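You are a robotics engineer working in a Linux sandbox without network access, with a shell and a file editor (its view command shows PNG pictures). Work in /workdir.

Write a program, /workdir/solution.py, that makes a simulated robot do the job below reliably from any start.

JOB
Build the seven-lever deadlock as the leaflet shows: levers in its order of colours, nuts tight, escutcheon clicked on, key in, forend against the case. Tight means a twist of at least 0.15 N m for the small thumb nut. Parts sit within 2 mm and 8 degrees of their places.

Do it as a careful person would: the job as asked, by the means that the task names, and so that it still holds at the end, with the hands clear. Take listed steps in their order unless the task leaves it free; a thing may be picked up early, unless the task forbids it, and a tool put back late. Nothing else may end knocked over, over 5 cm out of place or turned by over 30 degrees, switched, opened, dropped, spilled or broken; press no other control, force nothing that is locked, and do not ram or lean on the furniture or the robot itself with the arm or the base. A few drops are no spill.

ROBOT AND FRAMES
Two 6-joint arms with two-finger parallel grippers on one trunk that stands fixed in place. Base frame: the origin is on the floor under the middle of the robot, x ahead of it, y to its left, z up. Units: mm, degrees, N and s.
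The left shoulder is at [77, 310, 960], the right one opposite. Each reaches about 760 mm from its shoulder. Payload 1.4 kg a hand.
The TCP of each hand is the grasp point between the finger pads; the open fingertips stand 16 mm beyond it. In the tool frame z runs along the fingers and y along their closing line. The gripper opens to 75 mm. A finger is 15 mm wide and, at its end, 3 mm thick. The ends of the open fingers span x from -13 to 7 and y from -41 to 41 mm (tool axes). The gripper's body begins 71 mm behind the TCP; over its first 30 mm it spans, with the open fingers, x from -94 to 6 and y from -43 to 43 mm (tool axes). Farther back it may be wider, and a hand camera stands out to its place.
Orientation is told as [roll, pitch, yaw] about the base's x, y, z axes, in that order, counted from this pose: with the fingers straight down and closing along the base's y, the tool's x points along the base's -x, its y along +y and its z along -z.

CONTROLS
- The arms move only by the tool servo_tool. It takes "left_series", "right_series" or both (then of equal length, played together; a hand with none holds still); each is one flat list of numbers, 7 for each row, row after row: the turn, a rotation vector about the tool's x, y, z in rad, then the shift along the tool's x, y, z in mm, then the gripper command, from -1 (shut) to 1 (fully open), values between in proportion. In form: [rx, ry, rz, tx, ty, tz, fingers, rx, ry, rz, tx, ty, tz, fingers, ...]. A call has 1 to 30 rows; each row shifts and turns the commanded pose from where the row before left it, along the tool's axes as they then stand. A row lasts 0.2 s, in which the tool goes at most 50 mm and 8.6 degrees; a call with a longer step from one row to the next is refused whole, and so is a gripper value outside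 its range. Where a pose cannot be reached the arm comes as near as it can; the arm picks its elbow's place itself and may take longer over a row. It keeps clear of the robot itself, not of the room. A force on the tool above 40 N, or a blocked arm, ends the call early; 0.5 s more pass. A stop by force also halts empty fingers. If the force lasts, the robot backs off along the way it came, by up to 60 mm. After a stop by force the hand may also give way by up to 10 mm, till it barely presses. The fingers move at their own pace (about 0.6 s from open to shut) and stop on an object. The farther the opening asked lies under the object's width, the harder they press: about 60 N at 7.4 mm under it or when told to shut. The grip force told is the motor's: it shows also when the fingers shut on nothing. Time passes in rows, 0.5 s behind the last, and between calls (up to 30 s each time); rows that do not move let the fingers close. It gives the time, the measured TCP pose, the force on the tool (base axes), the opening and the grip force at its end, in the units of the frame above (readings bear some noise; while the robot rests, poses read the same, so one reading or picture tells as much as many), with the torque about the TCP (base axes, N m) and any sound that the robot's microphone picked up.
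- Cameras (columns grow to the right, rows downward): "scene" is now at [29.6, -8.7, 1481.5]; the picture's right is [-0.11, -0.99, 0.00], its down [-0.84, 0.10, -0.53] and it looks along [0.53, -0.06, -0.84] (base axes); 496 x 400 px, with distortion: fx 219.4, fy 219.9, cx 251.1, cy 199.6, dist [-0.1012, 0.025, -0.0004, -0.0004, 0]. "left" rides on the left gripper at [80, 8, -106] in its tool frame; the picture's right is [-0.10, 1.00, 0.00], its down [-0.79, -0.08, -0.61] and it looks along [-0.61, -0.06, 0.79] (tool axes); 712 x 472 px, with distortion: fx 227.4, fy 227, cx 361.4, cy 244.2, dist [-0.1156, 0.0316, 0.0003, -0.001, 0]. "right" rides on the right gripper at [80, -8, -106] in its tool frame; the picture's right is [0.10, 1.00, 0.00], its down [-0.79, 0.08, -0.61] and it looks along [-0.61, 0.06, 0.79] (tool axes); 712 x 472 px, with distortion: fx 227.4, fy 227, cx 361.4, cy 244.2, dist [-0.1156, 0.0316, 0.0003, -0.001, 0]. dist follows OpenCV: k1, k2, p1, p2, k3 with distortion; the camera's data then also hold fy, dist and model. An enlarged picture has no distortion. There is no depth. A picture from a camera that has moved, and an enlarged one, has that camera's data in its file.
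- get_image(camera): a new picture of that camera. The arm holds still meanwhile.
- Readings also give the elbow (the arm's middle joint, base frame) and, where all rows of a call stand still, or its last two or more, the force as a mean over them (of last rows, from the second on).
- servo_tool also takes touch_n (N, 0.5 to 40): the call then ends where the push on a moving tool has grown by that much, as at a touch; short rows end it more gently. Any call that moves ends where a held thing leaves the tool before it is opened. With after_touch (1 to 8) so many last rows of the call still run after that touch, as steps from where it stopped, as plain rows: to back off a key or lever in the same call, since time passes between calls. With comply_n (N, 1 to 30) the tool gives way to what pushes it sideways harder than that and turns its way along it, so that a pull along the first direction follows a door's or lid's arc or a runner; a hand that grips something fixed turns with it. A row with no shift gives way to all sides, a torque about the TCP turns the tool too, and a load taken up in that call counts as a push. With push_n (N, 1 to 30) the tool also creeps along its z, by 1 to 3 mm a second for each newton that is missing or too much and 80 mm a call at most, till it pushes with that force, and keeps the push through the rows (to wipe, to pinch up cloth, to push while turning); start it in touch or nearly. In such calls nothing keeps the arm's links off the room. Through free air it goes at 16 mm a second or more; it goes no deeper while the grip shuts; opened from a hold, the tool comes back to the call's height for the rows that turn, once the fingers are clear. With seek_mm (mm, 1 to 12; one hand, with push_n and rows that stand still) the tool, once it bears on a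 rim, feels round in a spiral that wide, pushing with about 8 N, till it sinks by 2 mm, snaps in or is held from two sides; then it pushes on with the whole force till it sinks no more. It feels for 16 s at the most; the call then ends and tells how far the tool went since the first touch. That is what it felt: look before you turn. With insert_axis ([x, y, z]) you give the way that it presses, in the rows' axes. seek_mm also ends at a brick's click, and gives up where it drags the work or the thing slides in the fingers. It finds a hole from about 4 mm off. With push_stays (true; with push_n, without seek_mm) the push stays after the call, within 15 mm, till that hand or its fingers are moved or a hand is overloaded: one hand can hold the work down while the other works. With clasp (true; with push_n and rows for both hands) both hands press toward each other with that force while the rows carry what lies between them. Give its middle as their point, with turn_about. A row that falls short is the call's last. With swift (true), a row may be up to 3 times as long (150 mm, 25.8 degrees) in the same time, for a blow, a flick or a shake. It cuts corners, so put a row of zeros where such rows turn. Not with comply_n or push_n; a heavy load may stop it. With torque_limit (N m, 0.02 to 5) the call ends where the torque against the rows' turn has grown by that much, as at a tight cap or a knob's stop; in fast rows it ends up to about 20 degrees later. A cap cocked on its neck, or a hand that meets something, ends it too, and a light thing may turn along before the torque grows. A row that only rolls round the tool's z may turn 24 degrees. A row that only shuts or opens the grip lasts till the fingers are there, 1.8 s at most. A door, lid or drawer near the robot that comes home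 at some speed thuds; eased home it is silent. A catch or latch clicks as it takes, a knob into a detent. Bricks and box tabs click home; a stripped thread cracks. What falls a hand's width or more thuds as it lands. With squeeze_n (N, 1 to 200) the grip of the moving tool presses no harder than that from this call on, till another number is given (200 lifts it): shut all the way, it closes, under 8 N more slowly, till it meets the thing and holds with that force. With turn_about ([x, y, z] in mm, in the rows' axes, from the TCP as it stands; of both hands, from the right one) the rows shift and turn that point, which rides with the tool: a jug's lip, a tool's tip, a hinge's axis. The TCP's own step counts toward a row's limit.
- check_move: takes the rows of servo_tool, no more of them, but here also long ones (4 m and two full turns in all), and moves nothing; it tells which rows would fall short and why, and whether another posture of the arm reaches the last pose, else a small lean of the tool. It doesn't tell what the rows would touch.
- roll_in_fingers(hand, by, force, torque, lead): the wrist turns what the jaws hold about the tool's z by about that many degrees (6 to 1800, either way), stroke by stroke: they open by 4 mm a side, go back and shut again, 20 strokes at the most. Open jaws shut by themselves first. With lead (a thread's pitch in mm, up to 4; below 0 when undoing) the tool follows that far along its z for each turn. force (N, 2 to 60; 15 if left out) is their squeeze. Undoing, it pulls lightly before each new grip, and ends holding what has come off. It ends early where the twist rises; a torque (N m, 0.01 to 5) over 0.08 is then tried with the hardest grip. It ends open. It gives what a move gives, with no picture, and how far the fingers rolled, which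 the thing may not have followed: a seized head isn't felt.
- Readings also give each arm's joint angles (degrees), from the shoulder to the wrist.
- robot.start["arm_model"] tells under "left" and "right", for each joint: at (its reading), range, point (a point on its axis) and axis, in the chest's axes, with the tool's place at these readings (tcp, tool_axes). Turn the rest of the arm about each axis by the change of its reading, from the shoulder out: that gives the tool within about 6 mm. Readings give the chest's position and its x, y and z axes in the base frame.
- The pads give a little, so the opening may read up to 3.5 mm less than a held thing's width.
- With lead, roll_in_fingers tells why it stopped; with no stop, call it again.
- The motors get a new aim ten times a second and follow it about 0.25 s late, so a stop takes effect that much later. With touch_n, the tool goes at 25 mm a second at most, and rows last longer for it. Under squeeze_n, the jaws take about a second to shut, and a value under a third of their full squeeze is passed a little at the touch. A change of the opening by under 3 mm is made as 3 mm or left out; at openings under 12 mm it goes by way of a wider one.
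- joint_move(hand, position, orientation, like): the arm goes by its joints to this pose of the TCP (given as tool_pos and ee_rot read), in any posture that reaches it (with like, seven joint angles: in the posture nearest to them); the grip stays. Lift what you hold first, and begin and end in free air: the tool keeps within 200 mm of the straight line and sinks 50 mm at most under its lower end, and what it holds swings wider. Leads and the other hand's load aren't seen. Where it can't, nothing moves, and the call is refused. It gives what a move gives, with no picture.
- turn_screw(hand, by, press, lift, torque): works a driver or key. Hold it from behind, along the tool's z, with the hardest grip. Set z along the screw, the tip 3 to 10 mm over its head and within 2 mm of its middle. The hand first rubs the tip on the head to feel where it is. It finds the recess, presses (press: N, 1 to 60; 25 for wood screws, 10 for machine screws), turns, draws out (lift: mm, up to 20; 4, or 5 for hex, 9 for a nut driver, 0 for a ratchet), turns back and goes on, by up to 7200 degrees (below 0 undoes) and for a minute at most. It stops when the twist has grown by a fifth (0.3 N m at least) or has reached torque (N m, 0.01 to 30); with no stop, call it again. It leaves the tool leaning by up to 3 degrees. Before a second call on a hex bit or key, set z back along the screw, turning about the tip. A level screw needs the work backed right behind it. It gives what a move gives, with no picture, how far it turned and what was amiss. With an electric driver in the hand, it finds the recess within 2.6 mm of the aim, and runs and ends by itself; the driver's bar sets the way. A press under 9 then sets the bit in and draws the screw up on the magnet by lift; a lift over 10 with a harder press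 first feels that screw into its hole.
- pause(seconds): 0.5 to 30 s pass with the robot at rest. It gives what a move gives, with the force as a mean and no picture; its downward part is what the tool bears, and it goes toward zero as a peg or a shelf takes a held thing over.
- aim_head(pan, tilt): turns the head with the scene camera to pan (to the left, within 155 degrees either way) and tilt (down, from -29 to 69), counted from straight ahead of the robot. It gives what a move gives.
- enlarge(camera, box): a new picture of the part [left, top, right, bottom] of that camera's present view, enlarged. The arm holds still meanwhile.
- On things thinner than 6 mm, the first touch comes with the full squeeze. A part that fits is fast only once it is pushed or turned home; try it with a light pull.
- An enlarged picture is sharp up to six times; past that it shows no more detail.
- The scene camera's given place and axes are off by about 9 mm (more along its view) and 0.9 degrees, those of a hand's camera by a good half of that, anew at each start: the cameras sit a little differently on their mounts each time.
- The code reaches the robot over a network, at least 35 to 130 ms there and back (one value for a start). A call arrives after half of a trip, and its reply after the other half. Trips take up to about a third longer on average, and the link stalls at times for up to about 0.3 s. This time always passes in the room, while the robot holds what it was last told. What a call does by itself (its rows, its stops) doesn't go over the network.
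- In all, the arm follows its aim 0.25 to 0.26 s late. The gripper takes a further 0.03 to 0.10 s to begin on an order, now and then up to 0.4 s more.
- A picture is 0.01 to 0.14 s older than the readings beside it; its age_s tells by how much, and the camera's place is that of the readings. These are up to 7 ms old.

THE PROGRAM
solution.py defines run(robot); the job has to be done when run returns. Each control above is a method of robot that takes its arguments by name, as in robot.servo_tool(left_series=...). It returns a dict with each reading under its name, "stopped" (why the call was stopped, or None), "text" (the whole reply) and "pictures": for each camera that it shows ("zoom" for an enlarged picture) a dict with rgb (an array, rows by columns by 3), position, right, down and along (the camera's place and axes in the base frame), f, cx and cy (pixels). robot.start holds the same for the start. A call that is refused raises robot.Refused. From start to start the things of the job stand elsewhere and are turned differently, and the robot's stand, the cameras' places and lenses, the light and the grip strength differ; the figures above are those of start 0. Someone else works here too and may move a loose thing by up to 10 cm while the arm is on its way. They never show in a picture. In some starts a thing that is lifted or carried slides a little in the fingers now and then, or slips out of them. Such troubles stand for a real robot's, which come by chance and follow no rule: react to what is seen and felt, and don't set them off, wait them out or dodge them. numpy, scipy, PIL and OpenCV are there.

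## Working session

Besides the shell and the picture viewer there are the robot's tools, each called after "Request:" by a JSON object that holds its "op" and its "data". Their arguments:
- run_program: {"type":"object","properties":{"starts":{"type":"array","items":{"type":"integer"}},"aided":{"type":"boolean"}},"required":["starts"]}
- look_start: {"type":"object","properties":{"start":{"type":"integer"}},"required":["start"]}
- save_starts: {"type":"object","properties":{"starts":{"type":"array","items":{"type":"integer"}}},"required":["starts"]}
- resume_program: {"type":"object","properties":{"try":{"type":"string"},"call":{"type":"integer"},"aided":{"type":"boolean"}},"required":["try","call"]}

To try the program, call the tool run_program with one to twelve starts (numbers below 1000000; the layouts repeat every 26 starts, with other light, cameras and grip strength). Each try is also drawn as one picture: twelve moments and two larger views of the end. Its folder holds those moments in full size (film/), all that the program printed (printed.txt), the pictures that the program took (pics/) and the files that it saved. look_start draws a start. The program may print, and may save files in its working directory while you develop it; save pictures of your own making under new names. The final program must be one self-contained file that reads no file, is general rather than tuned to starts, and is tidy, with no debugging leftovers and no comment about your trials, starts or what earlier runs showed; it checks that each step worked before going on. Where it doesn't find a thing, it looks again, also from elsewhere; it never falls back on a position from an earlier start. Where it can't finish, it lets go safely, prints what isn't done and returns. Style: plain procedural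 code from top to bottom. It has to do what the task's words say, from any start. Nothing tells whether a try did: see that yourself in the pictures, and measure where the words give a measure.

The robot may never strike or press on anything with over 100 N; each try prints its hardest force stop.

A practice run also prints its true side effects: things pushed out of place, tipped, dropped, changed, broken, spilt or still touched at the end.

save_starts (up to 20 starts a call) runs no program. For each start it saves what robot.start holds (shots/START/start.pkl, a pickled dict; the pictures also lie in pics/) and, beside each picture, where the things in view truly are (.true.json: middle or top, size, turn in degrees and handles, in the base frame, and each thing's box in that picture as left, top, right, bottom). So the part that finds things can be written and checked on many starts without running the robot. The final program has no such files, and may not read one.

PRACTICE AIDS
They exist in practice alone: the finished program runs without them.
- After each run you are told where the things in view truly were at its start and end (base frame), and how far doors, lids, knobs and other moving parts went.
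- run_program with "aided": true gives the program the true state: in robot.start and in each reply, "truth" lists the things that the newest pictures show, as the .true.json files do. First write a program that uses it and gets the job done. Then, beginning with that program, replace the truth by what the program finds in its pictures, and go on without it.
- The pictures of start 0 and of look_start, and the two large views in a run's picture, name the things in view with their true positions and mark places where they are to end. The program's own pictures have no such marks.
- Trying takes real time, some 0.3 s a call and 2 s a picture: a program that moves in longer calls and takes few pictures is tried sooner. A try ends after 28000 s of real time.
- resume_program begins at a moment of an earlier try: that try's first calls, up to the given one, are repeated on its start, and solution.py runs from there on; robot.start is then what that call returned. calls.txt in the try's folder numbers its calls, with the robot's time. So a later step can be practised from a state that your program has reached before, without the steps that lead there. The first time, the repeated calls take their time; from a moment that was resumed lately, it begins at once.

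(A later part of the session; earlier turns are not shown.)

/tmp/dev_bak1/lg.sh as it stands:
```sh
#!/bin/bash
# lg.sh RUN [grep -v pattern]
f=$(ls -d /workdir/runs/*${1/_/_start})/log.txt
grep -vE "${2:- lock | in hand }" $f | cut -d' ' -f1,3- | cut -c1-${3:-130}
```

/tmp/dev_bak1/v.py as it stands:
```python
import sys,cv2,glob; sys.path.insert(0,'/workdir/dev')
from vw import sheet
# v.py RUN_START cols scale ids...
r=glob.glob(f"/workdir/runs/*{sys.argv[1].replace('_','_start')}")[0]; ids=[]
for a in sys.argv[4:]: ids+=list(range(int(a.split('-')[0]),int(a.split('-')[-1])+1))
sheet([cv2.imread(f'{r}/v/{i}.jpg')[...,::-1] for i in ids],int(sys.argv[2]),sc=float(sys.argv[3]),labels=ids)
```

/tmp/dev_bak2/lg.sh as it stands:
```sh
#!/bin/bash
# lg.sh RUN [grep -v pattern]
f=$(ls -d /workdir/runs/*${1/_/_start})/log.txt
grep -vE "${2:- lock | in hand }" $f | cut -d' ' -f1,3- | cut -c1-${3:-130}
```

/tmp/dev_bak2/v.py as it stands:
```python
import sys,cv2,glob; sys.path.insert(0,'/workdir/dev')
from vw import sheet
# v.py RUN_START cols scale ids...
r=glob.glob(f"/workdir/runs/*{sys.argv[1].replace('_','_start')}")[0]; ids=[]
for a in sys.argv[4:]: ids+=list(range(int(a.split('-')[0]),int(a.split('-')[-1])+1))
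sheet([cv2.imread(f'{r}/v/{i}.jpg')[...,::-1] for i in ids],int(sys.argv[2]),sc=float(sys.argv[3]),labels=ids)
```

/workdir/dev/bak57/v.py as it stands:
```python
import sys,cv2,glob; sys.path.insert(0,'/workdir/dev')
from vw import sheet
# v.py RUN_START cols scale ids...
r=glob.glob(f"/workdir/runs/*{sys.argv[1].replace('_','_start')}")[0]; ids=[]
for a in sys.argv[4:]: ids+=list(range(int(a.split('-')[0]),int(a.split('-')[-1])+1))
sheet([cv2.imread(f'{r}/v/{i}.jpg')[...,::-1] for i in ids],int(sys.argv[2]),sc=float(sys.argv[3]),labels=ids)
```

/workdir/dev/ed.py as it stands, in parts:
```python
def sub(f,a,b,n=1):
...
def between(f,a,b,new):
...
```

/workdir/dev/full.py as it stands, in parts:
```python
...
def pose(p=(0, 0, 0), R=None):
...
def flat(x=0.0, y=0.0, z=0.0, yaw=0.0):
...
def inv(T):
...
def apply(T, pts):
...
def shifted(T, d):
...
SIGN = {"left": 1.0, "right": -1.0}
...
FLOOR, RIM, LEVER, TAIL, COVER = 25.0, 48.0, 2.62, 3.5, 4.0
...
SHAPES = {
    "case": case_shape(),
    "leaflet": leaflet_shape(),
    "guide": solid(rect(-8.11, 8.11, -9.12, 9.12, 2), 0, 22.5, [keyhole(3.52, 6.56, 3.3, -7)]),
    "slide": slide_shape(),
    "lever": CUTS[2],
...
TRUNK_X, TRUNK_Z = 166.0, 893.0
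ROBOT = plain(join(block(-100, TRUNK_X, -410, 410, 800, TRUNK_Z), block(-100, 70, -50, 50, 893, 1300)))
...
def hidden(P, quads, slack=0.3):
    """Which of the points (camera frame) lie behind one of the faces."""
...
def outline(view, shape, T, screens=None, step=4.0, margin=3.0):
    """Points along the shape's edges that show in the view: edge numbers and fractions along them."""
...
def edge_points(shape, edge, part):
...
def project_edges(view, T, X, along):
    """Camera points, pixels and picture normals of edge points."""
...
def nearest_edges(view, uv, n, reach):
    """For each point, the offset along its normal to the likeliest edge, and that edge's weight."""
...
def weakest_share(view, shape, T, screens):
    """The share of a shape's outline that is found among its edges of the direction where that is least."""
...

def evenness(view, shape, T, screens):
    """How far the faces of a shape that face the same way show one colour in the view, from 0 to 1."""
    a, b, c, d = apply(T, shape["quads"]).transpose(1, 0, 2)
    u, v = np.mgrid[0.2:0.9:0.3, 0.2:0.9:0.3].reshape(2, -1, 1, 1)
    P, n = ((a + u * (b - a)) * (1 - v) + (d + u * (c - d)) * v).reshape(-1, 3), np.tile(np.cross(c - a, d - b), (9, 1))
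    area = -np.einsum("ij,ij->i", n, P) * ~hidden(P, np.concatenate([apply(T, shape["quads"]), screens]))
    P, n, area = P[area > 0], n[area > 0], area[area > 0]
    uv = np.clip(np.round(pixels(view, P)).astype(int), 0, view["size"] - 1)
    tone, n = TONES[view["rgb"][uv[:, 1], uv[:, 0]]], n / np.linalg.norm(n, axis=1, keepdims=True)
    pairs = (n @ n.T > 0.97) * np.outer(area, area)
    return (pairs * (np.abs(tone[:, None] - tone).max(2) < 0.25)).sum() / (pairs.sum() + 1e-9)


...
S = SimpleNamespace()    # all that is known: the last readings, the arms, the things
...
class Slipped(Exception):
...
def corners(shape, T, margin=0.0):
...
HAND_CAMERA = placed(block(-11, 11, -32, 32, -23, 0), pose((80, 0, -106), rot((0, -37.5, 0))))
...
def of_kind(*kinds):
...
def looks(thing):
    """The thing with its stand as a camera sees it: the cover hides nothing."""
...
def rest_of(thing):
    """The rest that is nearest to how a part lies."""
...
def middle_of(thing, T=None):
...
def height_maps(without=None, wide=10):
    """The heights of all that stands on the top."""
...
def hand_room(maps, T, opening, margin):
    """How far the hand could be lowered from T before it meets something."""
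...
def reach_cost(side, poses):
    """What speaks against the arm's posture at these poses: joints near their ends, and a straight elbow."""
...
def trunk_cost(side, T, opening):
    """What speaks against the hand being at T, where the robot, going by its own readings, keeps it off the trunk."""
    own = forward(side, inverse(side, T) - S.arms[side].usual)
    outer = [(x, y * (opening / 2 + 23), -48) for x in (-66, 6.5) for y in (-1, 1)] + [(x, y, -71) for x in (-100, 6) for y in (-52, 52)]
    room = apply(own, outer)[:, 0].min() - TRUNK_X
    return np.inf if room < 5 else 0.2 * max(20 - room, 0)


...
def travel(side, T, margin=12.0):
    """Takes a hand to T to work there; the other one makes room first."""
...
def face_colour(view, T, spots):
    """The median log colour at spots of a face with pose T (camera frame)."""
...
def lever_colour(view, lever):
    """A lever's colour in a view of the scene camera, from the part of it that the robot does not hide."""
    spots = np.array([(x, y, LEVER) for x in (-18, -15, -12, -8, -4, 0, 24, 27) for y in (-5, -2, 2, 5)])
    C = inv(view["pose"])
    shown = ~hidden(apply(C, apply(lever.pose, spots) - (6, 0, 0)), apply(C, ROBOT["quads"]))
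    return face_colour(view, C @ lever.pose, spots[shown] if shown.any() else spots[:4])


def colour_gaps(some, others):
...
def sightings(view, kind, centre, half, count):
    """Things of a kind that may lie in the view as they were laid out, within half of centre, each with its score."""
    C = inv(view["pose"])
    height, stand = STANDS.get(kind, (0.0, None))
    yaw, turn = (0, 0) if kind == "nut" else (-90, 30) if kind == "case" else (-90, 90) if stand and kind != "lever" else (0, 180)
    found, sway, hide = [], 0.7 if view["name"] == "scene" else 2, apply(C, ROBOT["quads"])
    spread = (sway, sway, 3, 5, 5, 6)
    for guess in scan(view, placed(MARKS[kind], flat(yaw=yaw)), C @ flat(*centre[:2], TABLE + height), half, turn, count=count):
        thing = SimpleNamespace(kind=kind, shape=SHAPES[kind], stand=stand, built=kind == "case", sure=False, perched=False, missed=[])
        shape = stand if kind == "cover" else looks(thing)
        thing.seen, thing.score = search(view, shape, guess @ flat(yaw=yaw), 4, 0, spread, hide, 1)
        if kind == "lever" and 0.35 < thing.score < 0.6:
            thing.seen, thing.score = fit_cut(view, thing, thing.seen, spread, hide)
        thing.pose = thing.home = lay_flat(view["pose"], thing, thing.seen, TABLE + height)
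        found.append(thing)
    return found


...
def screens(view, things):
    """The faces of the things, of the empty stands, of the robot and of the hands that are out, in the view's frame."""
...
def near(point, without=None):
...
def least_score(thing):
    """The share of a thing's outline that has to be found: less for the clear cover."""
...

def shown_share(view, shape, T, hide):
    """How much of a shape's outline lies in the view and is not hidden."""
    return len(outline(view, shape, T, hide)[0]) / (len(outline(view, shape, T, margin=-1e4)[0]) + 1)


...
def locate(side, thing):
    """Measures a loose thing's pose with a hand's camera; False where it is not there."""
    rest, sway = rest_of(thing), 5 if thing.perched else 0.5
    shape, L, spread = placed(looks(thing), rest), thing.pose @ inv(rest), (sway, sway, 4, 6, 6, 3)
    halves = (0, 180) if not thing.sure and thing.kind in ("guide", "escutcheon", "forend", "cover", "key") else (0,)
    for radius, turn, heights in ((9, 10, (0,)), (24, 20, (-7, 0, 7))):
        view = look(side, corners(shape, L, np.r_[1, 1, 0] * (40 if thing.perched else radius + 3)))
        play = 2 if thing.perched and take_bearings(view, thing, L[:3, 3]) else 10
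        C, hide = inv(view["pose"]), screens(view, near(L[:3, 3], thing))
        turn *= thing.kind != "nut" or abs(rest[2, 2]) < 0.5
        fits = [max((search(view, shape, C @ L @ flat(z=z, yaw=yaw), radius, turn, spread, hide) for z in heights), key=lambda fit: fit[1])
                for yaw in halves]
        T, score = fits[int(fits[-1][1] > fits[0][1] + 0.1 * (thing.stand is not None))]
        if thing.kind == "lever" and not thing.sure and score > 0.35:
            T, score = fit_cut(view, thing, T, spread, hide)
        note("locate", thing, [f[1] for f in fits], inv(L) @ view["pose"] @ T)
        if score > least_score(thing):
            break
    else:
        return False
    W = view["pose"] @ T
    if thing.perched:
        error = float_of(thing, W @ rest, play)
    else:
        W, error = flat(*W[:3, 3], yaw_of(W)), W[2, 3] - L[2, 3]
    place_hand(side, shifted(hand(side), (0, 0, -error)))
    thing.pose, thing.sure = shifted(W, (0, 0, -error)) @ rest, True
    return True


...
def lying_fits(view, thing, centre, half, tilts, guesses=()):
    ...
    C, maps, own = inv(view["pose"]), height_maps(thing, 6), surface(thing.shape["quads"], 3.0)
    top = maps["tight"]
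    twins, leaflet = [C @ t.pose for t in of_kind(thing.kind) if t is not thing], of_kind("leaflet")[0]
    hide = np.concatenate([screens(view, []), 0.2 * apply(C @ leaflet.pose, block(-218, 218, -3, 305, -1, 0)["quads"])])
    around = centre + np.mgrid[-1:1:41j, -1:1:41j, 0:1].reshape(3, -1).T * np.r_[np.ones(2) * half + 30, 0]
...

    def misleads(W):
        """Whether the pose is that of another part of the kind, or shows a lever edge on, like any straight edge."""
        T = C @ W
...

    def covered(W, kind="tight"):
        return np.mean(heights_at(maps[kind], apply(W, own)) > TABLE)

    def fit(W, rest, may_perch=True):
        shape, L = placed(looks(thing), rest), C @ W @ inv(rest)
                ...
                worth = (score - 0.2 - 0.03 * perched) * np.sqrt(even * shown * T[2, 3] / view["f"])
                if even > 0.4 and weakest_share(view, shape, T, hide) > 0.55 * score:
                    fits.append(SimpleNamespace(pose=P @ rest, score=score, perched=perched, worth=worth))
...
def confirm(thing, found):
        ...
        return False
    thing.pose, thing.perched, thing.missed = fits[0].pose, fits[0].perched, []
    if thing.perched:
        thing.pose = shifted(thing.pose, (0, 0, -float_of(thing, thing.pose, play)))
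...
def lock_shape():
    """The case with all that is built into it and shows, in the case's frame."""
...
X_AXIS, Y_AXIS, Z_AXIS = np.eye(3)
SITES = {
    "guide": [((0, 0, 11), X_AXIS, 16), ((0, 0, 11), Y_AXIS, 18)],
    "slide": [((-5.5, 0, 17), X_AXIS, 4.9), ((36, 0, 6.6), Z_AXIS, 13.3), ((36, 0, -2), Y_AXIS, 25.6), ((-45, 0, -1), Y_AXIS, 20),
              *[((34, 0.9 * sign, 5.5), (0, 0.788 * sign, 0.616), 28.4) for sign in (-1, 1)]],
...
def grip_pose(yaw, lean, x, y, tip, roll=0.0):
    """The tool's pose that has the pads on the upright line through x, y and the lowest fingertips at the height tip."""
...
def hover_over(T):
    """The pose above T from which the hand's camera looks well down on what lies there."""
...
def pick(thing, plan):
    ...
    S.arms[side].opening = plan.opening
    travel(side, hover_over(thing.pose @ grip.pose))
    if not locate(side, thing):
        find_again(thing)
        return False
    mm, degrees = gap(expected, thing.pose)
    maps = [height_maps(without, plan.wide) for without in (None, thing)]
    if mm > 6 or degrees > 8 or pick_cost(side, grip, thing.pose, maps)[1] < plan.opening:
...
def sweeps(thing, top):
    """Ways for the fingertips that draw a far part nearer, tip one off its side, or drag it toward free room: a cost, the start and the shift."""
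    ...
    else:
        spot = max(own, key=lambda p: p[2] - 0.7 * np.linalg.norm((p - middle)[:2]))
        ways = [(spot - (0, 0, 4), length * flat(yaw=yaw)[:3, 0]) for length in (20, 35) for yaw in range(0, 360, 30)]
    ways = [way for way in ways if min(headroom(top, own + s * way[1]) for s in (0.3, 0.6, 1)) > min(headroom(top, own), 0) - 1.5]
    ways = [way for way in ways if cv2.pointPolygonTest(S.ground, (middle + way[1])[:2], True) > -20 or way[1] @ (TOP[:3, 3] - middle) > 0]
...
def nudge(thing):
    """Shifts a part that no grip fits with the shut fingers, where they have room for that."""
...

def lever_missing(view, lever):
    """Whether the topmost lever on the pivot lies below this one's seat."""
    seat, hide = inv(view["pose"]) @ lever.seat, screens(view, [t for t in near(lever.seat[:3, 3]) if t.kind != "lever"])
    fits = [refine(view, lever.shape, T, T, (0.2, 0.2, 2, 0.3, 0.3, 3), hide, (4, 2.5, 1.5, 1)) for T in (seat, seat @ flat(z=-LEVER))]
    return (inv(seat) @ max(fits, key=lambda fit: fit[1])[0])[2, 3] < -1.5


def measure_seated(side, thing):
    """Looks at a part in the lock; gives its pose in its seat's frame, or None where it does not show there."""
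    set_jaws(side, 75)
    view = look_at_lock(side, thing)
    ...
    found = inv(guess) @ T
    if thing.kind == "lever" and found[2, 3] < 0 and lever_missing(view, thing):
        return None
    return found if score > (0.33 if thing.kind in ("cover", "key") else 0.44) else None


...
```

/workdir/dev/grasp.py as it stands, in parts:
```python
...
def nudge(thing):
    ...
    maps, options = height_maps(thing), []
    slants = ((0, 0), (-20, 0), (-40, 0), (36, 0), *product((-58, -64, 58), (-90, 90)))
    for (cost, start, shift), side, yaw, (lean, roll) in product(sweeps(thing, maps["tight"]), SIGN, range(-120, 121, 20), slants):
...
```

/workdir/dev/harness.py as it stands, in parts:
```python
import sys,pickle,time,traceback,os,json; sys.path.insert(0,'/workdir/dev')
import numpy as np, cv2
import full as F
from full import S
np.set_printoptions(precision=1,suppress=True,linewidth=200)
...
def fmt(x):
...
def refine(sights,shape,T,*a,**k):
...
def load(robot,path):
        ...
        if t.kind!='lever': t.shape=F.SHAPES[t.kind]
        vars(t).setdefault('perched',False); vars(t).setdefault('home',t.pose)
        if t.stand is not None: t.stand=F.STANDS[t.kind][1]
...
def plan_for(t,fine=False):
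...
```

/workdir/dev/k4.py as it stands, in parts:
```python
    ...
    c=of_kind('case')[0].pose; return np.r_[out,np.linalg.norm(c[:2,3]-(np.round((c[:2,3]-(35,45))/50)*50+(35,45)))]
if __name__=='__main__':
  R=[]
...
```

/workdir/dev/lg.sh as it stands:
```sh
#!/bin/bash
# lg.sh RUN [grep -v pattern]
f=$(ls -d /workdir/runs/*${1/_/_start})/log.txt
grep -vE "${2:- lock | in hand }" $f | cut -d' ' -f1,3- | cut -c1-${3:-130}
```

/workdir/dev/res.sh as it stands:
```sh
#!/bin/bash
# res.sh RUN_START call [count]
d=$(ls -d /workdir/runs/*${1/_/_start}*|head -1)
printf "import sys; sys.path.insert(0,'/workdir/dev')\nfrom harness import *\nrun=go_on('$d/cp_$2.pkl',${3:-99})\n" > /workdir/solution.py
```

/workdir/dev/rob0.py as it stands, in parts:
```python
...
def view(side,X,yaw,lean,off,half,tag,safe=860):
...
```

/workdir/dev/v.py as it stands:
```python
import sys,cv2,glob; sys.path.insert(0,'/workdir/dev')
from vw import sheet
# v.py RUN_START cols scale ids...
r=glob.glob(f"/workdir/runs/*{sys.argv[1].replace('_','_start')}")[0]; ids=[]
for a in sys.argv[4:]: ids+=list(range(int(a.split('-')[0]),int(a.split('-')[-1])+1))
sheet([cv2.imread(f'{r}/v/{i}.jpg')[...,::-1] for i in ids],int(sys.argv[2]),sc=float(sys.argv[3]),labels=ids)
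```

```bash
cd /workdir/dev; ./lg.sh 67_51 'lock|peck|sink|in hand|lying|CHECK|confirm|bear' 190 | awk '$1>=55' | grep -v '^ ' | head -50; ./lg.sh 67_117 'lock|peck|sink|in hand|lying|CHECK|bear' 170 | awk '$1>=55' | grep -v '^ ' | grep -B1 -E 'found|DROP' | head -14
```

```text
55 v18 locate guide (0.61 0.89) [-3.0 -7.0 3.1|-0.5 0.7 178.8]
55 v18 plan guide right [0.0 -5.5 27.9|-109.8 -109.8 -30.4] 2.45 inf 34 [300.0 -30.0 740.0|0.0 0.0 30.0]
57 v19 locate guide (0.85) [0.8 -0.5 2.2|-0.0 0.3 0.1]
60 v19 at grip [-0.5 0.6 0.4|0.1 -0.3 -0.3]
61 v19 gripped 15.40 16
70 v20 set down guide [-1.0 1.2 1.9|-0.2 0.2 -0.5]
71 v20 let go -8.50 1.02 12
74 v20 plan guide right [0.0 0.4 28.0|127.3 -127.3 -0.0] 0.00 0.00 34 None
77 v21 locate guide (0.93) [2.2 -1.0 0.4|-0.1 0.2 0.3]
79 v21 at grip [-0.3 0.4 -0.9|-0.0 -0.1 0.0]
80 v21 gripped 15.40 16
83 v22 DROP guide 0.65 [340.2 22.0 816.2|0.0 -0.1 -62.5]
84 v22 ! servo_tool None heard: thud
85 v22 SLIPPED guide [341.0 21.7 815.8|-0.1 -0.1 -62.7]
92 v24 found again guide [385.0 -67.6 764.3|-79.5 -54.5 -84.2] True
92 v24 nudge guide left [388.9 -57.4 785.3|90.0 -155.9 -0.0] [-30.3  17.5   0. ]
95 v25 locate guide (0.32) [9.3 -1.5 -0.6|3.4 -0.3 -5.3]
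96 v26 locate guide (0.37) [13.9 2.6 8.5|-0.9 -2.3 -4.8]
128 v33 found again guide [229.9 -108.3 764.3|92.6 -12.2 -43.4] True
128 v33 plan guide right [0.0 8.7 7.2|54.3 -54.3 77.6] 4.42 inf 34 [302.9 -70.9 749.1|15.7 -119.3 -119.3]
130 v34 locate guide (0.46) [4.4 0.1 0.4|0.2 -0.4 1.3]
135 v34 at grip [0.3 0.3 1.4|0.1 0.1 0.1]
136 v34 gripped 0.00 16
138 v34 plan guide right [0.0 8.5 10.6|69.3 -69.3 69.3] 4.09 inf 34 [300.0 -198.8 749.1|90.0 0.0 0.0]
140 v35 locate guide (0.23) [-2.6 -5.0 -0.4|3.4 -0.1 6.5]
141 v36 locate guide (0.25) [-2.1 -1.9 -8.2|2.3 -0.6 5.4]
147 v39 found again guide [211.9 -111.8 769.3|59.9 84.1 6.0] True
147 v39 plan guide right [-8.4 3.0 15.8|-18.8 118.3 -33.9] 17.00 inf 36 [299.9 -32.3 742.1|-7.8 11.5 104.6]
149 v40 locate guide (0.60) [-9.0 -4.9 -0.0|-0.1 -0.8 4.2]
149 v40 nudge guide right [217.4 -115.6 788.8|-0.0 -144.0 -0.0] [ -0. -35.   0.]
151 v41 locate guide (0.80) [-2.3 9.9 1.2|0.5 -5.2 -4.1]
160 v43 found again guide [203.3 -113.3 761.6|-94.8 -50.7 -94.9] True
160 v43 plan guide right [8.4 0.0 16.6|157.4 -0.0 -87.3] 3.15 inf 36 [299.7 -30.9 740.7|-4.6 -3.5 -104.9]
163 v44 locate guide (0.70) [-0.4 4.5 4.2|-0.2 0.9 0.3]
166 v44 at grip [0.6 -0.6 0.2|-0.1 -0.2 0.5]
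167 v44 gripped 0.50 18
169 v44 plan guide left [8.4 0.0 16.6|157.4 -0.0 -87.3] 5.81 inf 36 [299.7 -29.1 740.7|4.6 -3.5 104.9]
172 v45 locate guide (0.55) [-0.8 1.4 3.9|-0.1 0.2 -1.1]
178 v45 at grip [2.7 -1.7 -1.5|0.4 0.6 0.2]
179 v45 gripped 0.20 18
188 v48 found again guide [247.1 -114.4 765.6|89.3 34.7 49.8] True
188 v48 plan guide right [-3.9 7.2 17.2|98.9 -122.6 73.1] 13.30 inf 42 [298.8 -58.0 742.3|10.2 6.2 0.0]
191 v49 locate guide (0.12) [-9.3 7.1 0.0|2.2 0.1 -7.3]
192 v50 locate guide (0.29) [-21.6 -0.4 7.7|0.4 7.9 0.2]
200 v53 found again guide [237.5 -125.3 753.2|11.8 77.8 -43.4] True
200 v53 plan guide right [-8.4 0.0 16.6|0.0 122.0 0.0] 6.25 inf 36 [329.5 149.2 740.7|-2.6 4.5 60.0]
202 v54 locate guide (0.78) [-2.4 0.7 -2.1|3.7 0.3 0.6]
205 v54 at grip [-1.7 1.8 -1.0|-0.1 0.0 -0.1]
206 v54 gripped 4.10 18
208 v54 plan guide right [-8.4 0.0 16.6|0.0 122.0 0.0] 9.55 inf 36 [329.5 149.2 740.7|-2.6 4.5 60.0]
59 v18 gripped 17.20 18
62 v19 DROP guide 0.54 [467.1 0.0 817.2|-10.9 -3.8 -140.4]
--
99 v27 confirm guide [350.0 -171.6 779.6|-132.4 -36.9 88.6] ((0.78 3.24 [360.1 -163.8 756.4|31.5 -108.6 111.1]) (0.78 3.24 [360.1 -163.8 756.3|31.6 -108.8 111.2]))
99 v27 found again guide [360.1 -163.8 764.6|31.5 -108.6 111.1] True
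--
159 v43 confirm guide [341.4 -184.2 755.3|-41.1 -78.8 53.8] ((0.84 3.55 [342.0 -164.9 762.9|14.4 117.8 -115.0]) (0.84 3.54 [342.0 -164.9 763.0|14.7 117.9 -114.9]))
159 v43 found again guide [342.0 -164.9 764.3|14.4 117.8 -115.0] True
--
179 v50 confirm guide [288.4 -179.9 750.4|-88.9 -18.3 149.9] ((0.66 1.93 [260.6 -185.2 753.6|22.1 90.2 27.7]) (0.66 1.93 [260.6 -185.8 754.4|22.4 90.1 28.1]))
179 v50 found again guide [260.6 -185.2 755.1|22.1 90.2 27.7] True
--
203 v55 confirm guide [277.1 -186.2 753.3|132.5 3.8 -106.1] ((0.70 1.80 [275.8 -186.8 750.8|-138.0 -20.5 113.3]) (0.69 1.77 [275.6 -186.9 751.6|138.3 20.5 -113.0]))
203 v55 found again guide [275.8 -186.8 754.8|-138.0 -20.5 113.3] True
```

```bash
cd /workdir/dev; python3 v.py 67_51 3 0.7 24 33 39 41 44 54; cp /workdir/pics/m.png /workdir/pics/m1.png; python3 v.py 67_117 4 0.55 27 43 50 55; python3 - <<'E'
import cv2,numpy as np
a=cv2.imread('/workdir/pics/m1.png');b=cv2.imread('/workdir/pics/m.png'); b=cv2.resize(b,(a.shape[1],int(b.shape[0]*a.shape[1]/b.shape[1]))); cv2.imwrite('/workdir/pics/m.png',np.vstack([a,b]))
E
```

```text
(no output)
```

View /workdir/pics/m.png

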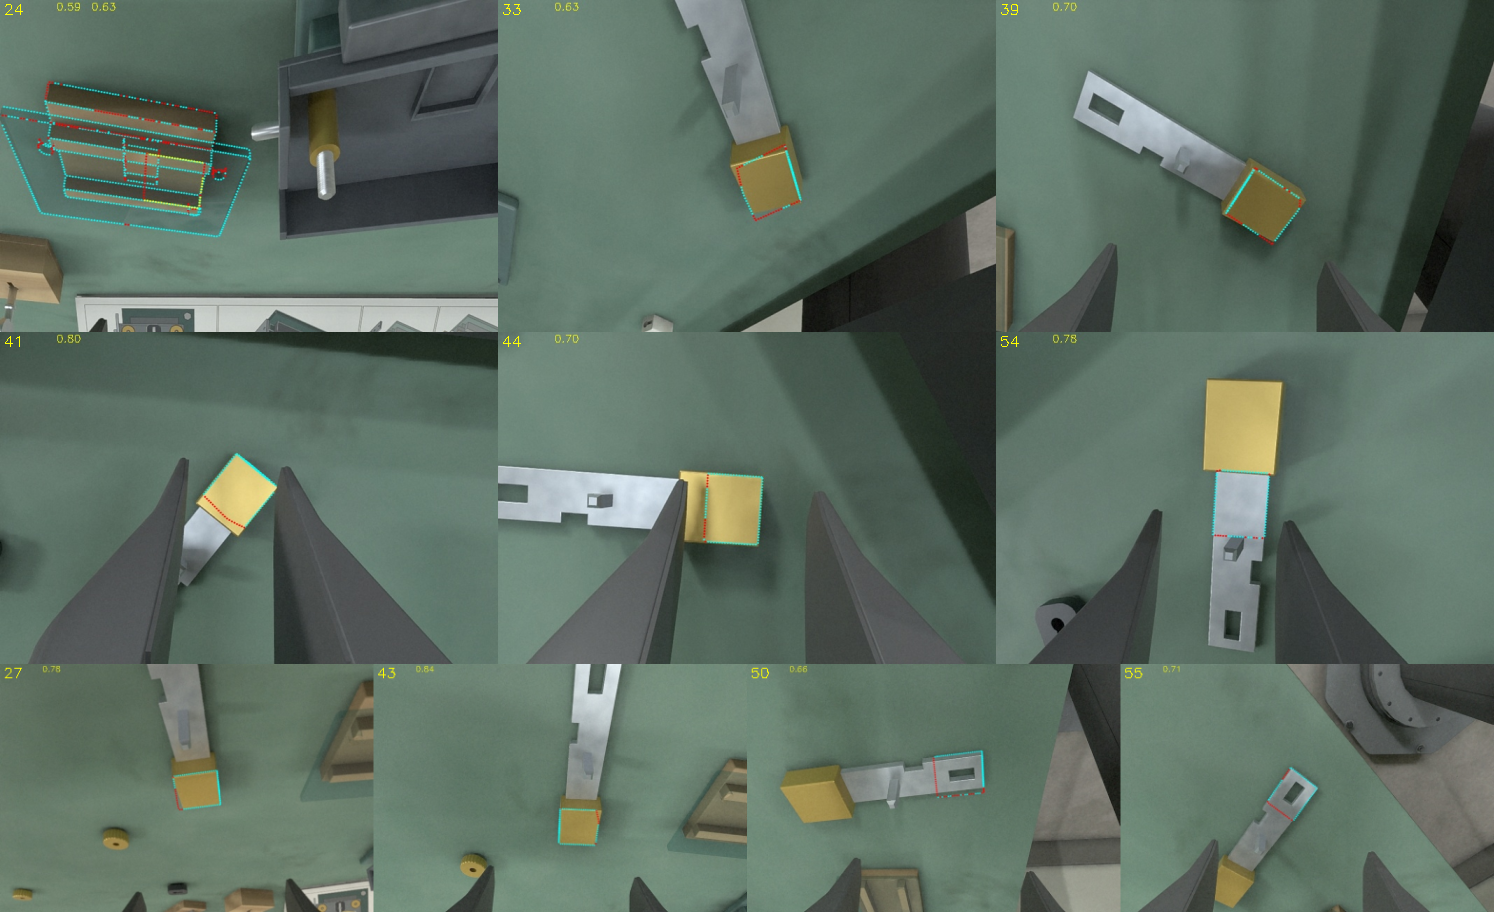

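```bash
cd /workdir/dev; mkdir -p bak67; cp kin.py shape.py parts.py see.py act.py plan.py look.py grasp.py fit.py job.py bak67/; cat > e.py <<'E'
from ed import *
sub('see.py','import numpy as np\nfrom kin','import numpy as np\nfrom scipy.spatial import cKDTree\nfrom kin')
sub('see.py','''def evenness(view,''','''def edge_marks(view, shape, T, screens=None, step=1.5):
    """The pixels and normals of a shape's outline, and both together as points that lie close where edges look alike."""
    _, uv, n = project_edges(view, T, *edge_points(shape, *outline(view, shape, T, screens, step)))
    return uv, n, np.c_[uv, 3 * (n[:, 0] ** 2 - n[:, 1] ** 2), 6 * n[:, 0] * n[:, 1]]


def own_share(view, shape, T, screens, known):
    """The share of a shape's outline that is found away from the known marks of edges that would also show without it."""
    uv, n, marks = edge_marks(view, shape, T, screens, 3.0)
    found, own = nearest_edges(view, uv, n, 1)[1], cKDTree(known).query(marks)[0] > 3
    return (found[own].sum() + 5 * found.mean()) / (own.sum() + 5)


def evenness(view,''')
sub('look.py','''def shown_share(view,''','''def lock_marks(view):
    """The marks of the lock's edges in a view."""
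    return edge_marks(view, lock_shape(), inv(view["pose"]) @ of_kind("case")[0].pose)[2]


def shown_share(view,''')
sub('look.py','''KIT = {''','''LEVER_SPOTS = np.array([(x, y, LEVER) for x in (-18, -15, -12, -8, -4, 0, 24, 27) for y in (-5, -2, 2, 5)])
KIT = {''')
sub('look.py','''    spots = np.array([(x, y, LEVER) for x in (-18, -15, -12, -8, -4, 0, 24, 27) for y in (-5, -2, 2, 5)])
    C = inv(view["pose"])
    shown = ~hidden(apply(C, apply(lever.pose, spots) - (6, 0, 0)), apply(C, ROBOT["quads"]))
    return face_colour(view, C @ lever.pose, spots[shown] if shown.any() else spots[:4])''','''    C = inv(view["pose"])
    shown = ~hidden(apply(C, apply(lever.pose, LEVER_SPOTS) - (6, 0, 0)), apply(C, ROBOT["quads"]))
    return face_colour(view, C @ lever.pose, LEVER_SPOTS[shown] if shown.any() else LEVER_SPOTS[:4])''')
sub('look.py','''        thing = SimpleNamespace(kind=kind, shape=SHAPES[kind], stand=stand, built=kind == "case", sure=False, perched=False, missed=[])
''','''        thing = SimpleNamespace(kind=kind, shape=SHAPES[kind], stand=stand, built=kind == "case", missed=[])
        thing.sure = thing.perched = thing.stray = False
''')
sub('look.py','''(40 if thing.perched else radius + 3)))
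        play = 2 if thing.perched and take''','''(40 if astray else radius + 3)))
        play = 2 if astray and take''')
sub('look.py','''    rest, sway = rest_of(thing), 5 if thing.perched else 0.5
''','''    rest, sway, astray = rest_of(thing), 5 if thing.perched else 0.5, thing.perched or thing.stray
''')
sub('look.py','''        if score > least_score(thing):
            break''','''        if score > least_score(thing) and (not thing.perched or own_share(view, shape, T, hide, lock_marks(view)) > 0.6 * score):
            break''')
between('look.py','''    twins, leaflet =''','''    hide = np.concatenate([screens(view, []), 0.2''','''    twins, leaflet = [C @ t.pose for t in of_kind(thing.kind) if t is not thing], of_kind("leaflet")[0]
''')
sub('look.py','''    top = maps["tight"]
    twins''','''    top, known = maps["tight"], lock_marks(view)
    twins''')
between('look.py','''        """Whether the pose is that of another part''','''    def covered(W''','''        """Whether the pose is that of another part of the kind, or shows no more than a straight edge or a plain face, as many things do."""
        T = C @ W
        middle = middle_of(thing, T)
        alike = [middle_of(thing, other) for other in twins if thing.kind == "nut" or abs(T[:3, 0] @ other[:3, 0]) > 0.98]
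        side_on = abs(T[:3, 2] @ middle) < 0.25 * np.linalg.norm(middle)
        if side_on and (thing.kind == "lever" or thing.kind == "guide" and covered(W) > 0.4):
            return True
        return any(np.linalg.norm(middle * other[2] / middle[2] - other) < (11 if thing.kind == "nut" else 6) for other in alike)

''')
sub('look.py','''weakest_share(view, shape, T, hide) > 0.55 * score:''','''weakest_share(view, shape, T, hide) > 0.55 * score and own_share(view, shape, T, hide, known) > 0.6 * score:''')
sub('look.py','''    thing.pose, thing.perched, thing.missed = fits[0].pose, fits[0].perched, []
''','''    thing.pose, thing.perched, thing.stray, thing.missed = fits[0].pose, fits[0].perched, play == 2, []
''')
between('fit.py','''def lever_missing''','''def measure_seated''','''def lever_missing(view, lever):
    """Whether the topmost lever on the pivot lies below this one's seat, or has the colour of the one before it."""
    seat, hide = inv(view["pose"]) @ lever.seat, screens(view, [t for t in near(lever.seat[:3, 3]) if t.kind != "lever"])
    fits = [refine(view, lever.shape, T, T, (0.2, 0.2, 2, 0.3, 0.3, 3), hide, (4, 2.5, 1.5, 1)) for T in (seat, seat @ flat(z=-LEVER))]
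    before = max((t for t in of_kind("lever") if t.built), key=lambda t: t.pose[2, 3], default=lever)
    own, other = colour_gaps([face_colour(view, seat, LEVER_SPOTS)], [lever.colour, before.colour])[0]
    return (inv(seat) @ max(fits, key=lambda fit: fit[1])[0])[2, 3] < -1.5 or own > other + 0.15


''')
sub('fit.py','''    if thing.kind == "lever" and found[2, 3] < 0 and lever_missing(view, thing):
        return None
    return found if score > (0.33 if thing.kind in ("cover", "key") else 0.44) else None
''','''    if score < (0.33 if thing.kind in ("cover", "key") else 0.44):
        return None
    if thing.kind == "lever" and found[2, 3] < 0 and lever_missing(view, thing):
        return None
    if thing.kind == "cover" and own_share(view, looks(thing), T, hide, lock_marks(view)) < 0.6 * score:
        return None
    return found
''')
between('plan.py','''    outer = [(x, y *''','''    return np.inf if room < 5''','''    outer = [(x, y * (opening / 2 + 23), -48) for x in (-66, 6.5) for y in (-1, 1)] + [(x, y, -71) for x in (-100, 6) for y in (-52, 52)]
    points = np.vstack([apply(own, outer), [p for p in corners(HAND_CAMERA, own, 6) if p[2] < TRUNK_Z] or own[:3, 3]])
    room = points[:, 0].min() - TRUNK_X
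''')
sub('grasp.py','''    travel(side, hover_over(thing.pose @ grip.pose))
''','''    try:
        travel(side, hover_over(thing.pose @ grip.pose))
    except Stuck:
        thing.missed += [(side, grip.pose)] * 2
        return False
''')
sub('grasp.py','''    "guide": [((0, 0, 11), X_AXIS, 16), ((0, 0, 11), Y_AXIS, 18)],
''','''    "guide": [((0, 0, 11), X_AXIS, 16), ((0, 0, 11), Y_AXIS, 18), ((0, 0, 11.25), Z_AXIS, 22.5),
              *[site for d in (-7, 7) for site in (((0, d, 11), X_AXIS, 16), ((d, 0, 11), Y_AXIS, 18))]],
''')
sub('grasp.py','''        spot = max(own, key=lambda p: p[2] - 0.7 * np.linalg.norm((p - middle)[:2]))
        ways = [(spot - (0, 0, 4), length * flat(yaw=yaw)[:3, 0]) for length in (20, 35) for yaw in range(0, 360, 30)]
''','''        spots = own[list({np.argmax(own[:, 2] - 0.7 * np.linalg.norm((own - p)[:, :2], axis=1)) for p in (middle, middle_of(thing))})]
        ways = [(spot - (0, 0, 4), length * flat(yaw=yaw)[:3, 0]) for spot, length, yaw in product(spots, (10, 20, 35), range(0, 360, 30))]
''')
sub('harness.py',"vars(t).setdefault('perched',False);","vars(t).setdefault('perched',False); vars(t).setdefault('stray',False);")
E
python3 e.py; python3 build.py; cat ed.py
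cat > /tmp/w/pl.py <<'E'
import sys; sys.path.insert(0,'/workdir/dev')
from harness import *
from full import *
F.note=lambda *a: print('   ',*[fmt(x) for x in a])
class Done(Exception): pass
def tr(*a,**k): raise Done
F.travel=tr
def ld(r,c):
    D=pickle.load(open(f'/workdir/runs/{r.replace("_","_start")}/cp_{c}.pkl','rb'))[0]; vars(S).update(D)
    for t in S.things: vars(t).setdefault('stray',False)
    return [t for t in S.order if not t.built][0]
if __name__=='__main__':
  for a in sys.argv[1:]:
    t=ld(*a.split(':')); t0=time.time(); print(a,t.kind,fmt(t.pose),t.perched,'case',fmt(inv(of_kind('case')[0].pose)@pose(middle_of(t))))
    p=F.plan_for(t)
    if p: print('  plan',p.side,fmt([p.grip.pose,p.grip.width,p.here,p.opening,p.spot]))
    else:
        print('  sweeps',len(sweeps(t,height_maps(t)['tight'])))
        try: F.nudge(t); print('  no nudge')
        except Done: pass
    print('  ',round(time.time()-t0),'s')
E
cd /tmp/w; python3 pl.py 067_50:506 067_50:510 067_46:73 067_46:89 067_111:95 067_111:106 067_112:495
```

```text
2494 lines
def sub(f,a,b,n=1):
    s=open(f).read(); assert a in s,(f,a[:60]); open(f,'w').write(s.replace(a,b,n))
def between(f,a,b,new):
    s=open(f).read(); i=s.index(a); j=s.index(b,i) if b else len(s); open(f,'w').write(s[:i]+new+s[j:])
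067_50:506 key [493.8 -39.1 743.6|8.4 88.6 12.6] True case [89.8 108.3 4.3|0.0 0.0 88.7]
  sweeps 42
  no nudge
   12 s
067_50:510 key [495.7 -35.0 751.4|9.5 87.6 10.4] True case [87.0 110.3 12.7|0.0 0.0 88.7]
  sweeps 44
  no nudge
   13 s
067_46:73 guide [420.5 -25.9 773.0|60.8 -53.5 79.0] True case [-16.7 -14.2 36.2|0.0 0.0 89.9]
  plan right ([14.6 0.0 17.8|-0.0 -135.0 -0.0] 18 13.73 30 [390.0 -151.4 741.0|-5.5 -5.5 -89.9])
   10 s
067_46:89 guide [420.6 -26.5 773.0|60.8 -53.7 79.2] True case [-16.2 -14.0 36.2|0.0 0.0 89.9]
  plan right ([15.4 0.0 16.6|157.4 -0.0 -87.3] 18 13.66 36 [389.6 -150.7 740.6|-4.2 -2.4 -119.9])
   11 sTraceback (most recent call last):
  File "/tmp/w/pl.py", line 14, in <module>
    t=ld(*a.split(':')); t0=time.time(); print(a,t.kind,fmt(t.pose),t.perched,'case',fmt(inv(of_kind('case')[0].pose)@pose(middle_of(t))))
  File "/tmp/w/pl.py", line 9, in ld
    D=pickle.load(open(f'/workdir/runs/{r.replace("_","_start")}/cp_{c}.pkl','rb'))[0]; vars(S).update(D)
                  ~~~~^^^^^^^^^^^^^^^^^^^^^^^^^^^^^^^^^^^^^^^^^^^^^^^^^^^^^^^^^^^^
FileNotFoundError: [Errno 2] No such file or directory: '/workdir/runs/067_start111/cp_95.pkl'
```

```bash
cd /tmp/w; ls /workdir/runs/067_start111 | grep cp_ | tr '\n' ' '; python3 pl.py 067_111:106 067_111:110 067_112:495; cat > n50.py <<'E'
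from pl import *
t=ld('067_50',506); maps=height_maps(t); print(fmt(of_kind('leaflet')[0].pose)); print(corners(SHAPES['leaflet'],of_kind('leaflet')[0].pose))
sw=sweeps(t,maps['tight']); print(fmt(sorted(sw,key=lambda s:s[0])[:4]))
for start in {tuple(s[1].round(1)) for s in sw}:
  print(start)
  for side,(lean,roll) in product(SIGN,((0,0),(-20,0),(-40,0),(-55,0),(36,0),*product((-30,-45,-58,-64,58),(-90,90)))):
    r=[(round(hand_room(maps,shifted(T,(0,0,4)),0,'near')),yaw) for yaw in range(-180,180,20) for T in [grip_pose(yaw,lean,*start,roll)] if reach_cost(side,(hover_over(T),T))<np.inf]
    print('  ',side,lean,roll,sorted(r)[::-1][:3])
E
python3 n50.py
```

```text
cp_102.pkl cp_106.pkl cp_110.pkl cp_114.pkl cp_55.pkl cp_72.pkl cp_91.pkl 067_111:106 guide [384.4 15.3 774.2|88.7 13.0 11.7] True case [-0.6 7.1 34.3|0.0 0.0 88.4]
  plan left ([-5.3 8.6 11.3|-33.0 107.9 -107.9] 22.50 6.08 34.50 [390.0 -108.8 749.1|90.0 0.0 0.0])
   24 s
067_111:110 guide [384.4 15.3 774.2|88.9 13.0 11.9] True case [-0.6 7.1 34.3|0.0 0.0 88.4]
  plan left ([-5.3 8.6 11.3|-33.0 107.9 -107.9] 22.50 6.06 34.50 [390.0 -108.8 749.1|90.0 0.0 0.0])
   23 s
067_112:495 key [504.2 -34.1 744.0|74.9 65.4 -74.9] False case [110.5 16.6 4.0|0.0 0.0 90.7]
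  sweeps 42
    nudge key right [497.0 -72.4 760.7|-55.0 151.2 9.7] [ 17.5 -30.3   0. ]
   13 s
[512.5 184.2 740.0|44.1 -48.7 -85.7]
[[531.9 393.3 738.7]
 [493.9 -25.  740.8]
 [684.7 380.7 993.1]
 [646.6 -37.6 995.2]
 [531.5 393.3 738.9]
 [493.4 -25.  741.1]
 [684.3 380.7 993.3]
 [646.2 -37.6 995.5]]
((-13.19 [530.4 -37.4 744.3] [-30.3 -17.5   0. ]) (-13.19 [552.6 -36.  742.8] [-30.3 -17.5   0. ]) (-12.02 [530.4 -37.4 744.3] [-10.  -17.3   0. ]) (-12.02 [552.6 -36.  742.8] [-10.  -17.3   0. ]))
(np.float64(530.4), np.float64(-37.4), np.float64(744.3))
   left 0 0 []
   left -20 0 []
   left -40 0 [(-34, -20), (-37, 0), (-47, -40)]
   left -55 0 [(-14, 20), (-54, -60), (-66, 0)]
   left 36 0 [(-148, 80)]
   left -30 -90 [(-65, -20), (-78, -40), (-122, -60)]
   left -30 90 [(7, 0), (-49, -20), (-52, -40)]
   left -45 -90 [(-65, -20), (-69, -40), (-114, -60)]
   left -45 90 [(7, 0), (-50, -20), (-54, -40)]
   left -58 -90 [(-65, -20), (-70, -40), (-125, -60)]
   left -58 90 [(-23, 0), (-52, -20), (-58, -40)]
   left -64 -90 [(-63, 0), (-66, -20), (-71, -40)]
   left -64 90 [(-36, 0), (-57, -20), (-58, -40)]
   left 58 -90 [(-23, -180), (-52, 160), (-58, 140)]
   left 58 90 [(-65, 160), (-70, 140), (-125, 120)]
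   right 0 0 [(-46, 140)]
   right -20 0 [(-59, 80), (-69, 60), (-83, 40)]
   right -40 0 [(-34, -20), (-37, 0), (-47, -40)]
   right -55 0 [(-14, 20), (-52, 100), (-54, 60)]
   right 36 0 [(-53, 140), (-54, -80)]
   right -30 -90 [(-55, 40), (-60, 20), (-62, 0)]
   right -30 90 [(7, 80), (-50, 60), (-55, 40)]
   right -45 -90 [(-57, 40), (-61, 20), (-61, 0)]
   right -45 90 [(6, 80), (-53, 60), (-58, 40)]
   right -58 -90 [(-55, 60), (-59, 40), (-60, 20)]
   right -58 90 [(-23, 0), (-49, 80), (-54, 60)]
   right -64 -90 [(-55, 60), (-59, 40), (-63, 0)]
   right -64 90 [(-36, 0), (-49, 80), (-55, 60)]
   right 58 -90 [(-23, -180), (-49, -100), (-54, -120)]
   right 58 90 [(-55, -120), (-59, -140), (-60, -160)]
(np.float64(552.6), np.float64(-36.0), np.float64(742.8))
   left 0 0 []
   left -20 0 []
   left -40 0 [(-90, -20), (-93, -40), (-95, -60)]
   left -55 0 [(-91, -20), (-92, 0), (-94, -40)]
   left 36 0 []
   left -30 -90 [(-105, -20), (-115, -40), (-160, -60)]
   left -30 90 [(-104, 0), (-104, -40), (-105, -20)]
   left -45 -90 [(-106, -20), (-107, -40), (-151, -60)]
   left -45 90 [(-104, -40), (-105, 0), (-105, -20)]
   left -58 -90 [(-106, -20), (-109, -40), (-162, -60)]
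   left -58 90 [(-104, -60), (-105, -40), (-106, 0)]
   left -64 -90 [(-106, 0), (-108, -20), (-110, -40)]
   left -64 90 [(-104, 20), (-105, -40), (-106, 0)]
   left 58 -90 [(-104, 120), (-105, 140), (-106, 160)]
   left 58 90 [(-106, 160), (-109, 140), (-162, 120)]
   right 0 0 []
   right -20 0 [(-108, 60), (-121, 40), (-124, 0)]
   right -40 0 [(-90, -20), (-93, -40), (-96, 0)]
   right -55 0 [(-91, -20), (-92, 0), (-94, -40)]
   right 36 0 [(-94, 140), (-95, -80)]
   right -30 -90 [(-101, 40), (-102, 20), (-103, 0)]
   right -30 90 [(-101, 40), (-102, 60), (-103, 20)]
   right -45 -90 [(-102, 40), (-103, 20), (-105, 0)]
   right -45 90 [(-102, 40), (-102, 20), (-103, 60)]
   right -58 -90 [(-102, 40), (-103, 20), (-104, 60)]
   right -58 90 [(-102, 40), (-103, 20), (-104, 60)]
   right -64 -90 [(-103, 40), (-104, 60), (-104, 20)]
   right -64 90 [(-102, 40), (-104, 20), (-105, 60)]
   right 58 -90 [(-102, -140), (-103, -160), (-104, -120)]
   right 58 90 [(-102, -140), (-103, -160), (-104, -120)]
```

```bash
cd /workdir/dev; cat > e.py <<'E'
from ed import *
sub('grasp.py','product((-58, -64, 58), (-90, 90))','product((-38, -58, -64, 58), (-90, 90))')
E
python3 e.py; python3 build.py; for s in 46 111 51 48 112 50 115; do echo $s $(grep 'CHECKPOINT lost' ../runs/067_start$s/log.txt | awk '{print $1":"$6}' | tr '\n' ' '); done; ./res.sh 67_46 68 1
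```

```text
2494 lines
46 68:guide 73:guide 79:guide 85:guide 89:guide 93:guide
111 72:guide 91:guide 102:guide 106:guide 110:guide 114:guide
51 88:guide 96:guide 141:guide 156:guide 181:guide 192:guide 219:guide 237:guide 257:guide 285:guide 297:guide
48 232:lever 273:lever 352:cover 366:cover 376:cover 405:cover 436:cover 449:cover 457:cover 463:cover 477:cover 485:cover 500:cover 510:cover 524:cover
112 67:guide 153:lever 302:cover 373:nut 483:key 489:key 495:key 501:key 507:key 513:key
50 72:guide 114:slide 333:cover 374:nut 412:nut 451:escutcheon 502:key 506:key 510:key 514:key 518:key 522:key
115 73:guide 114:slide 340:lever 425:cover 465:nut
```

Request:
{"op": "resume_program", "data": {"try": "067_start46", "call": 68, "aided": true}}

```text
start 46: the program ran to its end; ended at 138 s after 2 calls; force stops 0; side effects: none; picture: runs/068_start46/film.png
truly, at the start (base frame, mm): deadlock slide middle [269.0, -291.0, 751.0], turned 107.0 degrees; key guide middle [394.0, -354.0, 751.0], turned -170.0 degrees; deadlock lever middle [300.0, 33.0, 759.0], turned 164.0 degrees; deadlock lever middle [471.0, 237.0, 759.0], turned -161.0 degrees; deadlock lever middle [337.0, 143.0, 759.0], turned 163.0 degrees; deadlock lever middle [514.0, 129.0, 759.0], turned -156.0 degrees; deadlock lever middle [282.0, -22.0, 759.0], turned 159.0 degrees; deadlock lever middle [319.0, 88.0, 759.0], turned 163.0 degrees; deadlock lever middle [493.0, 183.0, 759.0], turned -156.0 degrees; deadlock cover middle [294.0, -148.0, 760.0], turned -127.0 degrees; deadlock key middle [555.0, -295.0, 781.0], turned -124.0 degrees; deadlock forend middle [620.0, -391.0, 763.0], turned -84.0 degrees; small thumb nut middle [441.0, -167.0, 745.0], turned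 -149.0 degrees; small thumb nut middle [423.0, -465.0, 745.0], turned -152.0 degrees; keyhole escutcheon middle [388.0, -205.0, 746.0], turned -99.0 degrees; cover rest middle [294.0, -148.0, 749.0], turned -127.0 degrees
truly, at the end (base frame, mm): deadlock slide middle [269.0, -291.0, 751.0], turned 107.0 degrees; key guide middle [421.0, -39.0, 776.0], turned 90.0 degrees; deadlock lever middle [300.0, 33.0, 759.0], turned 164.0 degrees; deadlock lever middle [471.0, 237.0, 759.0], turned -161.0 degrees; deadlock lever middle [337.0, 143.0, 759.0], turned 163.0 degrees; deadlock lever middle [514.0, 129.0, 759.0], turned -156.0 degrees; deadlock lever middle [282.0, -22.0, 759.0], turned 159.0 degrees; deadlock lever middle [319.0, 88.0, 759.0], turned 163.0 degrees; deadlock lever middle [493.0, 183.0, 759.0], turned -156.0 degrees; deadlock cover middle [294.0, -148.0, 760.0], turned -127.0 degrees; deadlock key middle [555.0, -295.0, 781.0], turned -124.0 degrees; deadlock forend middle [620.0, -391.0, 763.0], turned -84.0 degrees; small thumb nut middle [441.0, -167.0, 745.0], turned -149.0 degrees; small thumb nut middle [423.0, -465.0, 745.0], turned -152.0 degrees; keyhole escutcheon middle [388.0, -205.0, 746.0], turned -99.0 degrees; cover rest middle [294.0, -148.0, 749.0], turned -127.0 degrees
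=True; save('lost '+t.kind); S.seek=False; _find(t)
                                                     ~~~~~^^^
  File "/workdir/dev/full.py", line 1555, in find_again
    fits = lying_fits(view, thing, centre, half, tilts, [thing.home, thing.pose])
  File "/workdir/dev/full.py", line 1483, in lying_fits
    fit(W, rest, may_perch)
    ~~~^^^^^^^^^^^^^^^^^^^^
  File "/workdir/dev/full.py", line 1464, in fit
    if even > 0.4 and weakest_share(view, shape, T, hide) > 0.55 * score and own_share(view, shape, T, hide, known) > 0.6 * score:
                                                                             ~~~~~~~~~^^^^^^^^^^^^^^^^^^^^^^^^^^^^^
  File "/workdir/dev/full.py", line 557, in own_share
    found, own = nearest_edges(view, uv, n, 1)[1], cKDTree(known).query(marks)[0] > 3
                                                   ^^^^^^^
NameError: name 'cKDTree' is not defined
```

```bash
cd /workdir/dev; cat build.py final.py; head -20 full.py
```

```text
import re
head='''"""Builds the seven-lever deadlock as its leaflet shows.

Things are found by fitting their shapes to the edges in the cameras' pictures. The arms' errors are learnt
from pictures of the case, and each part is lined up with its place by the camera of the hand that holds it.
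"""
from itertools import product
from types import SimpleNamespace

import cv2
import numpy as np
from scipy.optimize import least_squares, linear_sum_assignment
from scipy.spatial.transform import Rotation
'''
import os
out=head
for m in ('kin','shape','parts','see','act','plan','look','grasp','fit','job'):
    if os.path.exists(f'/workdir/dev/{m}.py'):
        s=open(f'/workdir/dev/{m}.py').read(); out+='\n\n'+s[s.index('# ------'):].rstrip()+'\n'
open('/workdir/dev/full.py','w').write(out); print(out.count('\n'),'lines')
# writes the self-contained program
import re,subprocess,sys
subprocess.run([sys.executable,'/workdir/dev/build.py'])
s=''.join(l for l in open('/workdir/dev/full.py') if not l.lstrip().startswith('note('))
assert 'note(' not in s and 'nutyaw' not in s
compile(s,'x','exec'); open(sys.argv[1] if len(sys.argv)>1 else '/workdir/solution.py','w').write(s); print(s.count('\n'))
"""Builds the seven-lever deadlock as its leaflet shows.

Things are found by fitting their shapes to the edges in the cameras' pictures. The arms' errors are learnt
from pictures of the case, and each part is lined up with its place by the camera of the hand that holds it.
"""
from itertools import product
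from types import SimpleNamespace

import cv2
import numpy as np
from scipy.optimize import least_squares, linear_sum_assignment
from scipy.spatial.transform import Rotation


# ---------------------------------------------------------------- poses
FINGERS_DOWN = np.diag([-1.0, 1.0, -1.0])


def pose(p=(0, 0, 0), R=None):
    T = np.eye(4)
```

```bash
cd /workdir/dev; sed -i 's/^from scipy.spatial.transform import Rotation$/from scipy.spatial import cKDTree\nfrom scipy.spatial.transform import Rotation/' build.py; python3 build.py
```

```text
2495 lines
```

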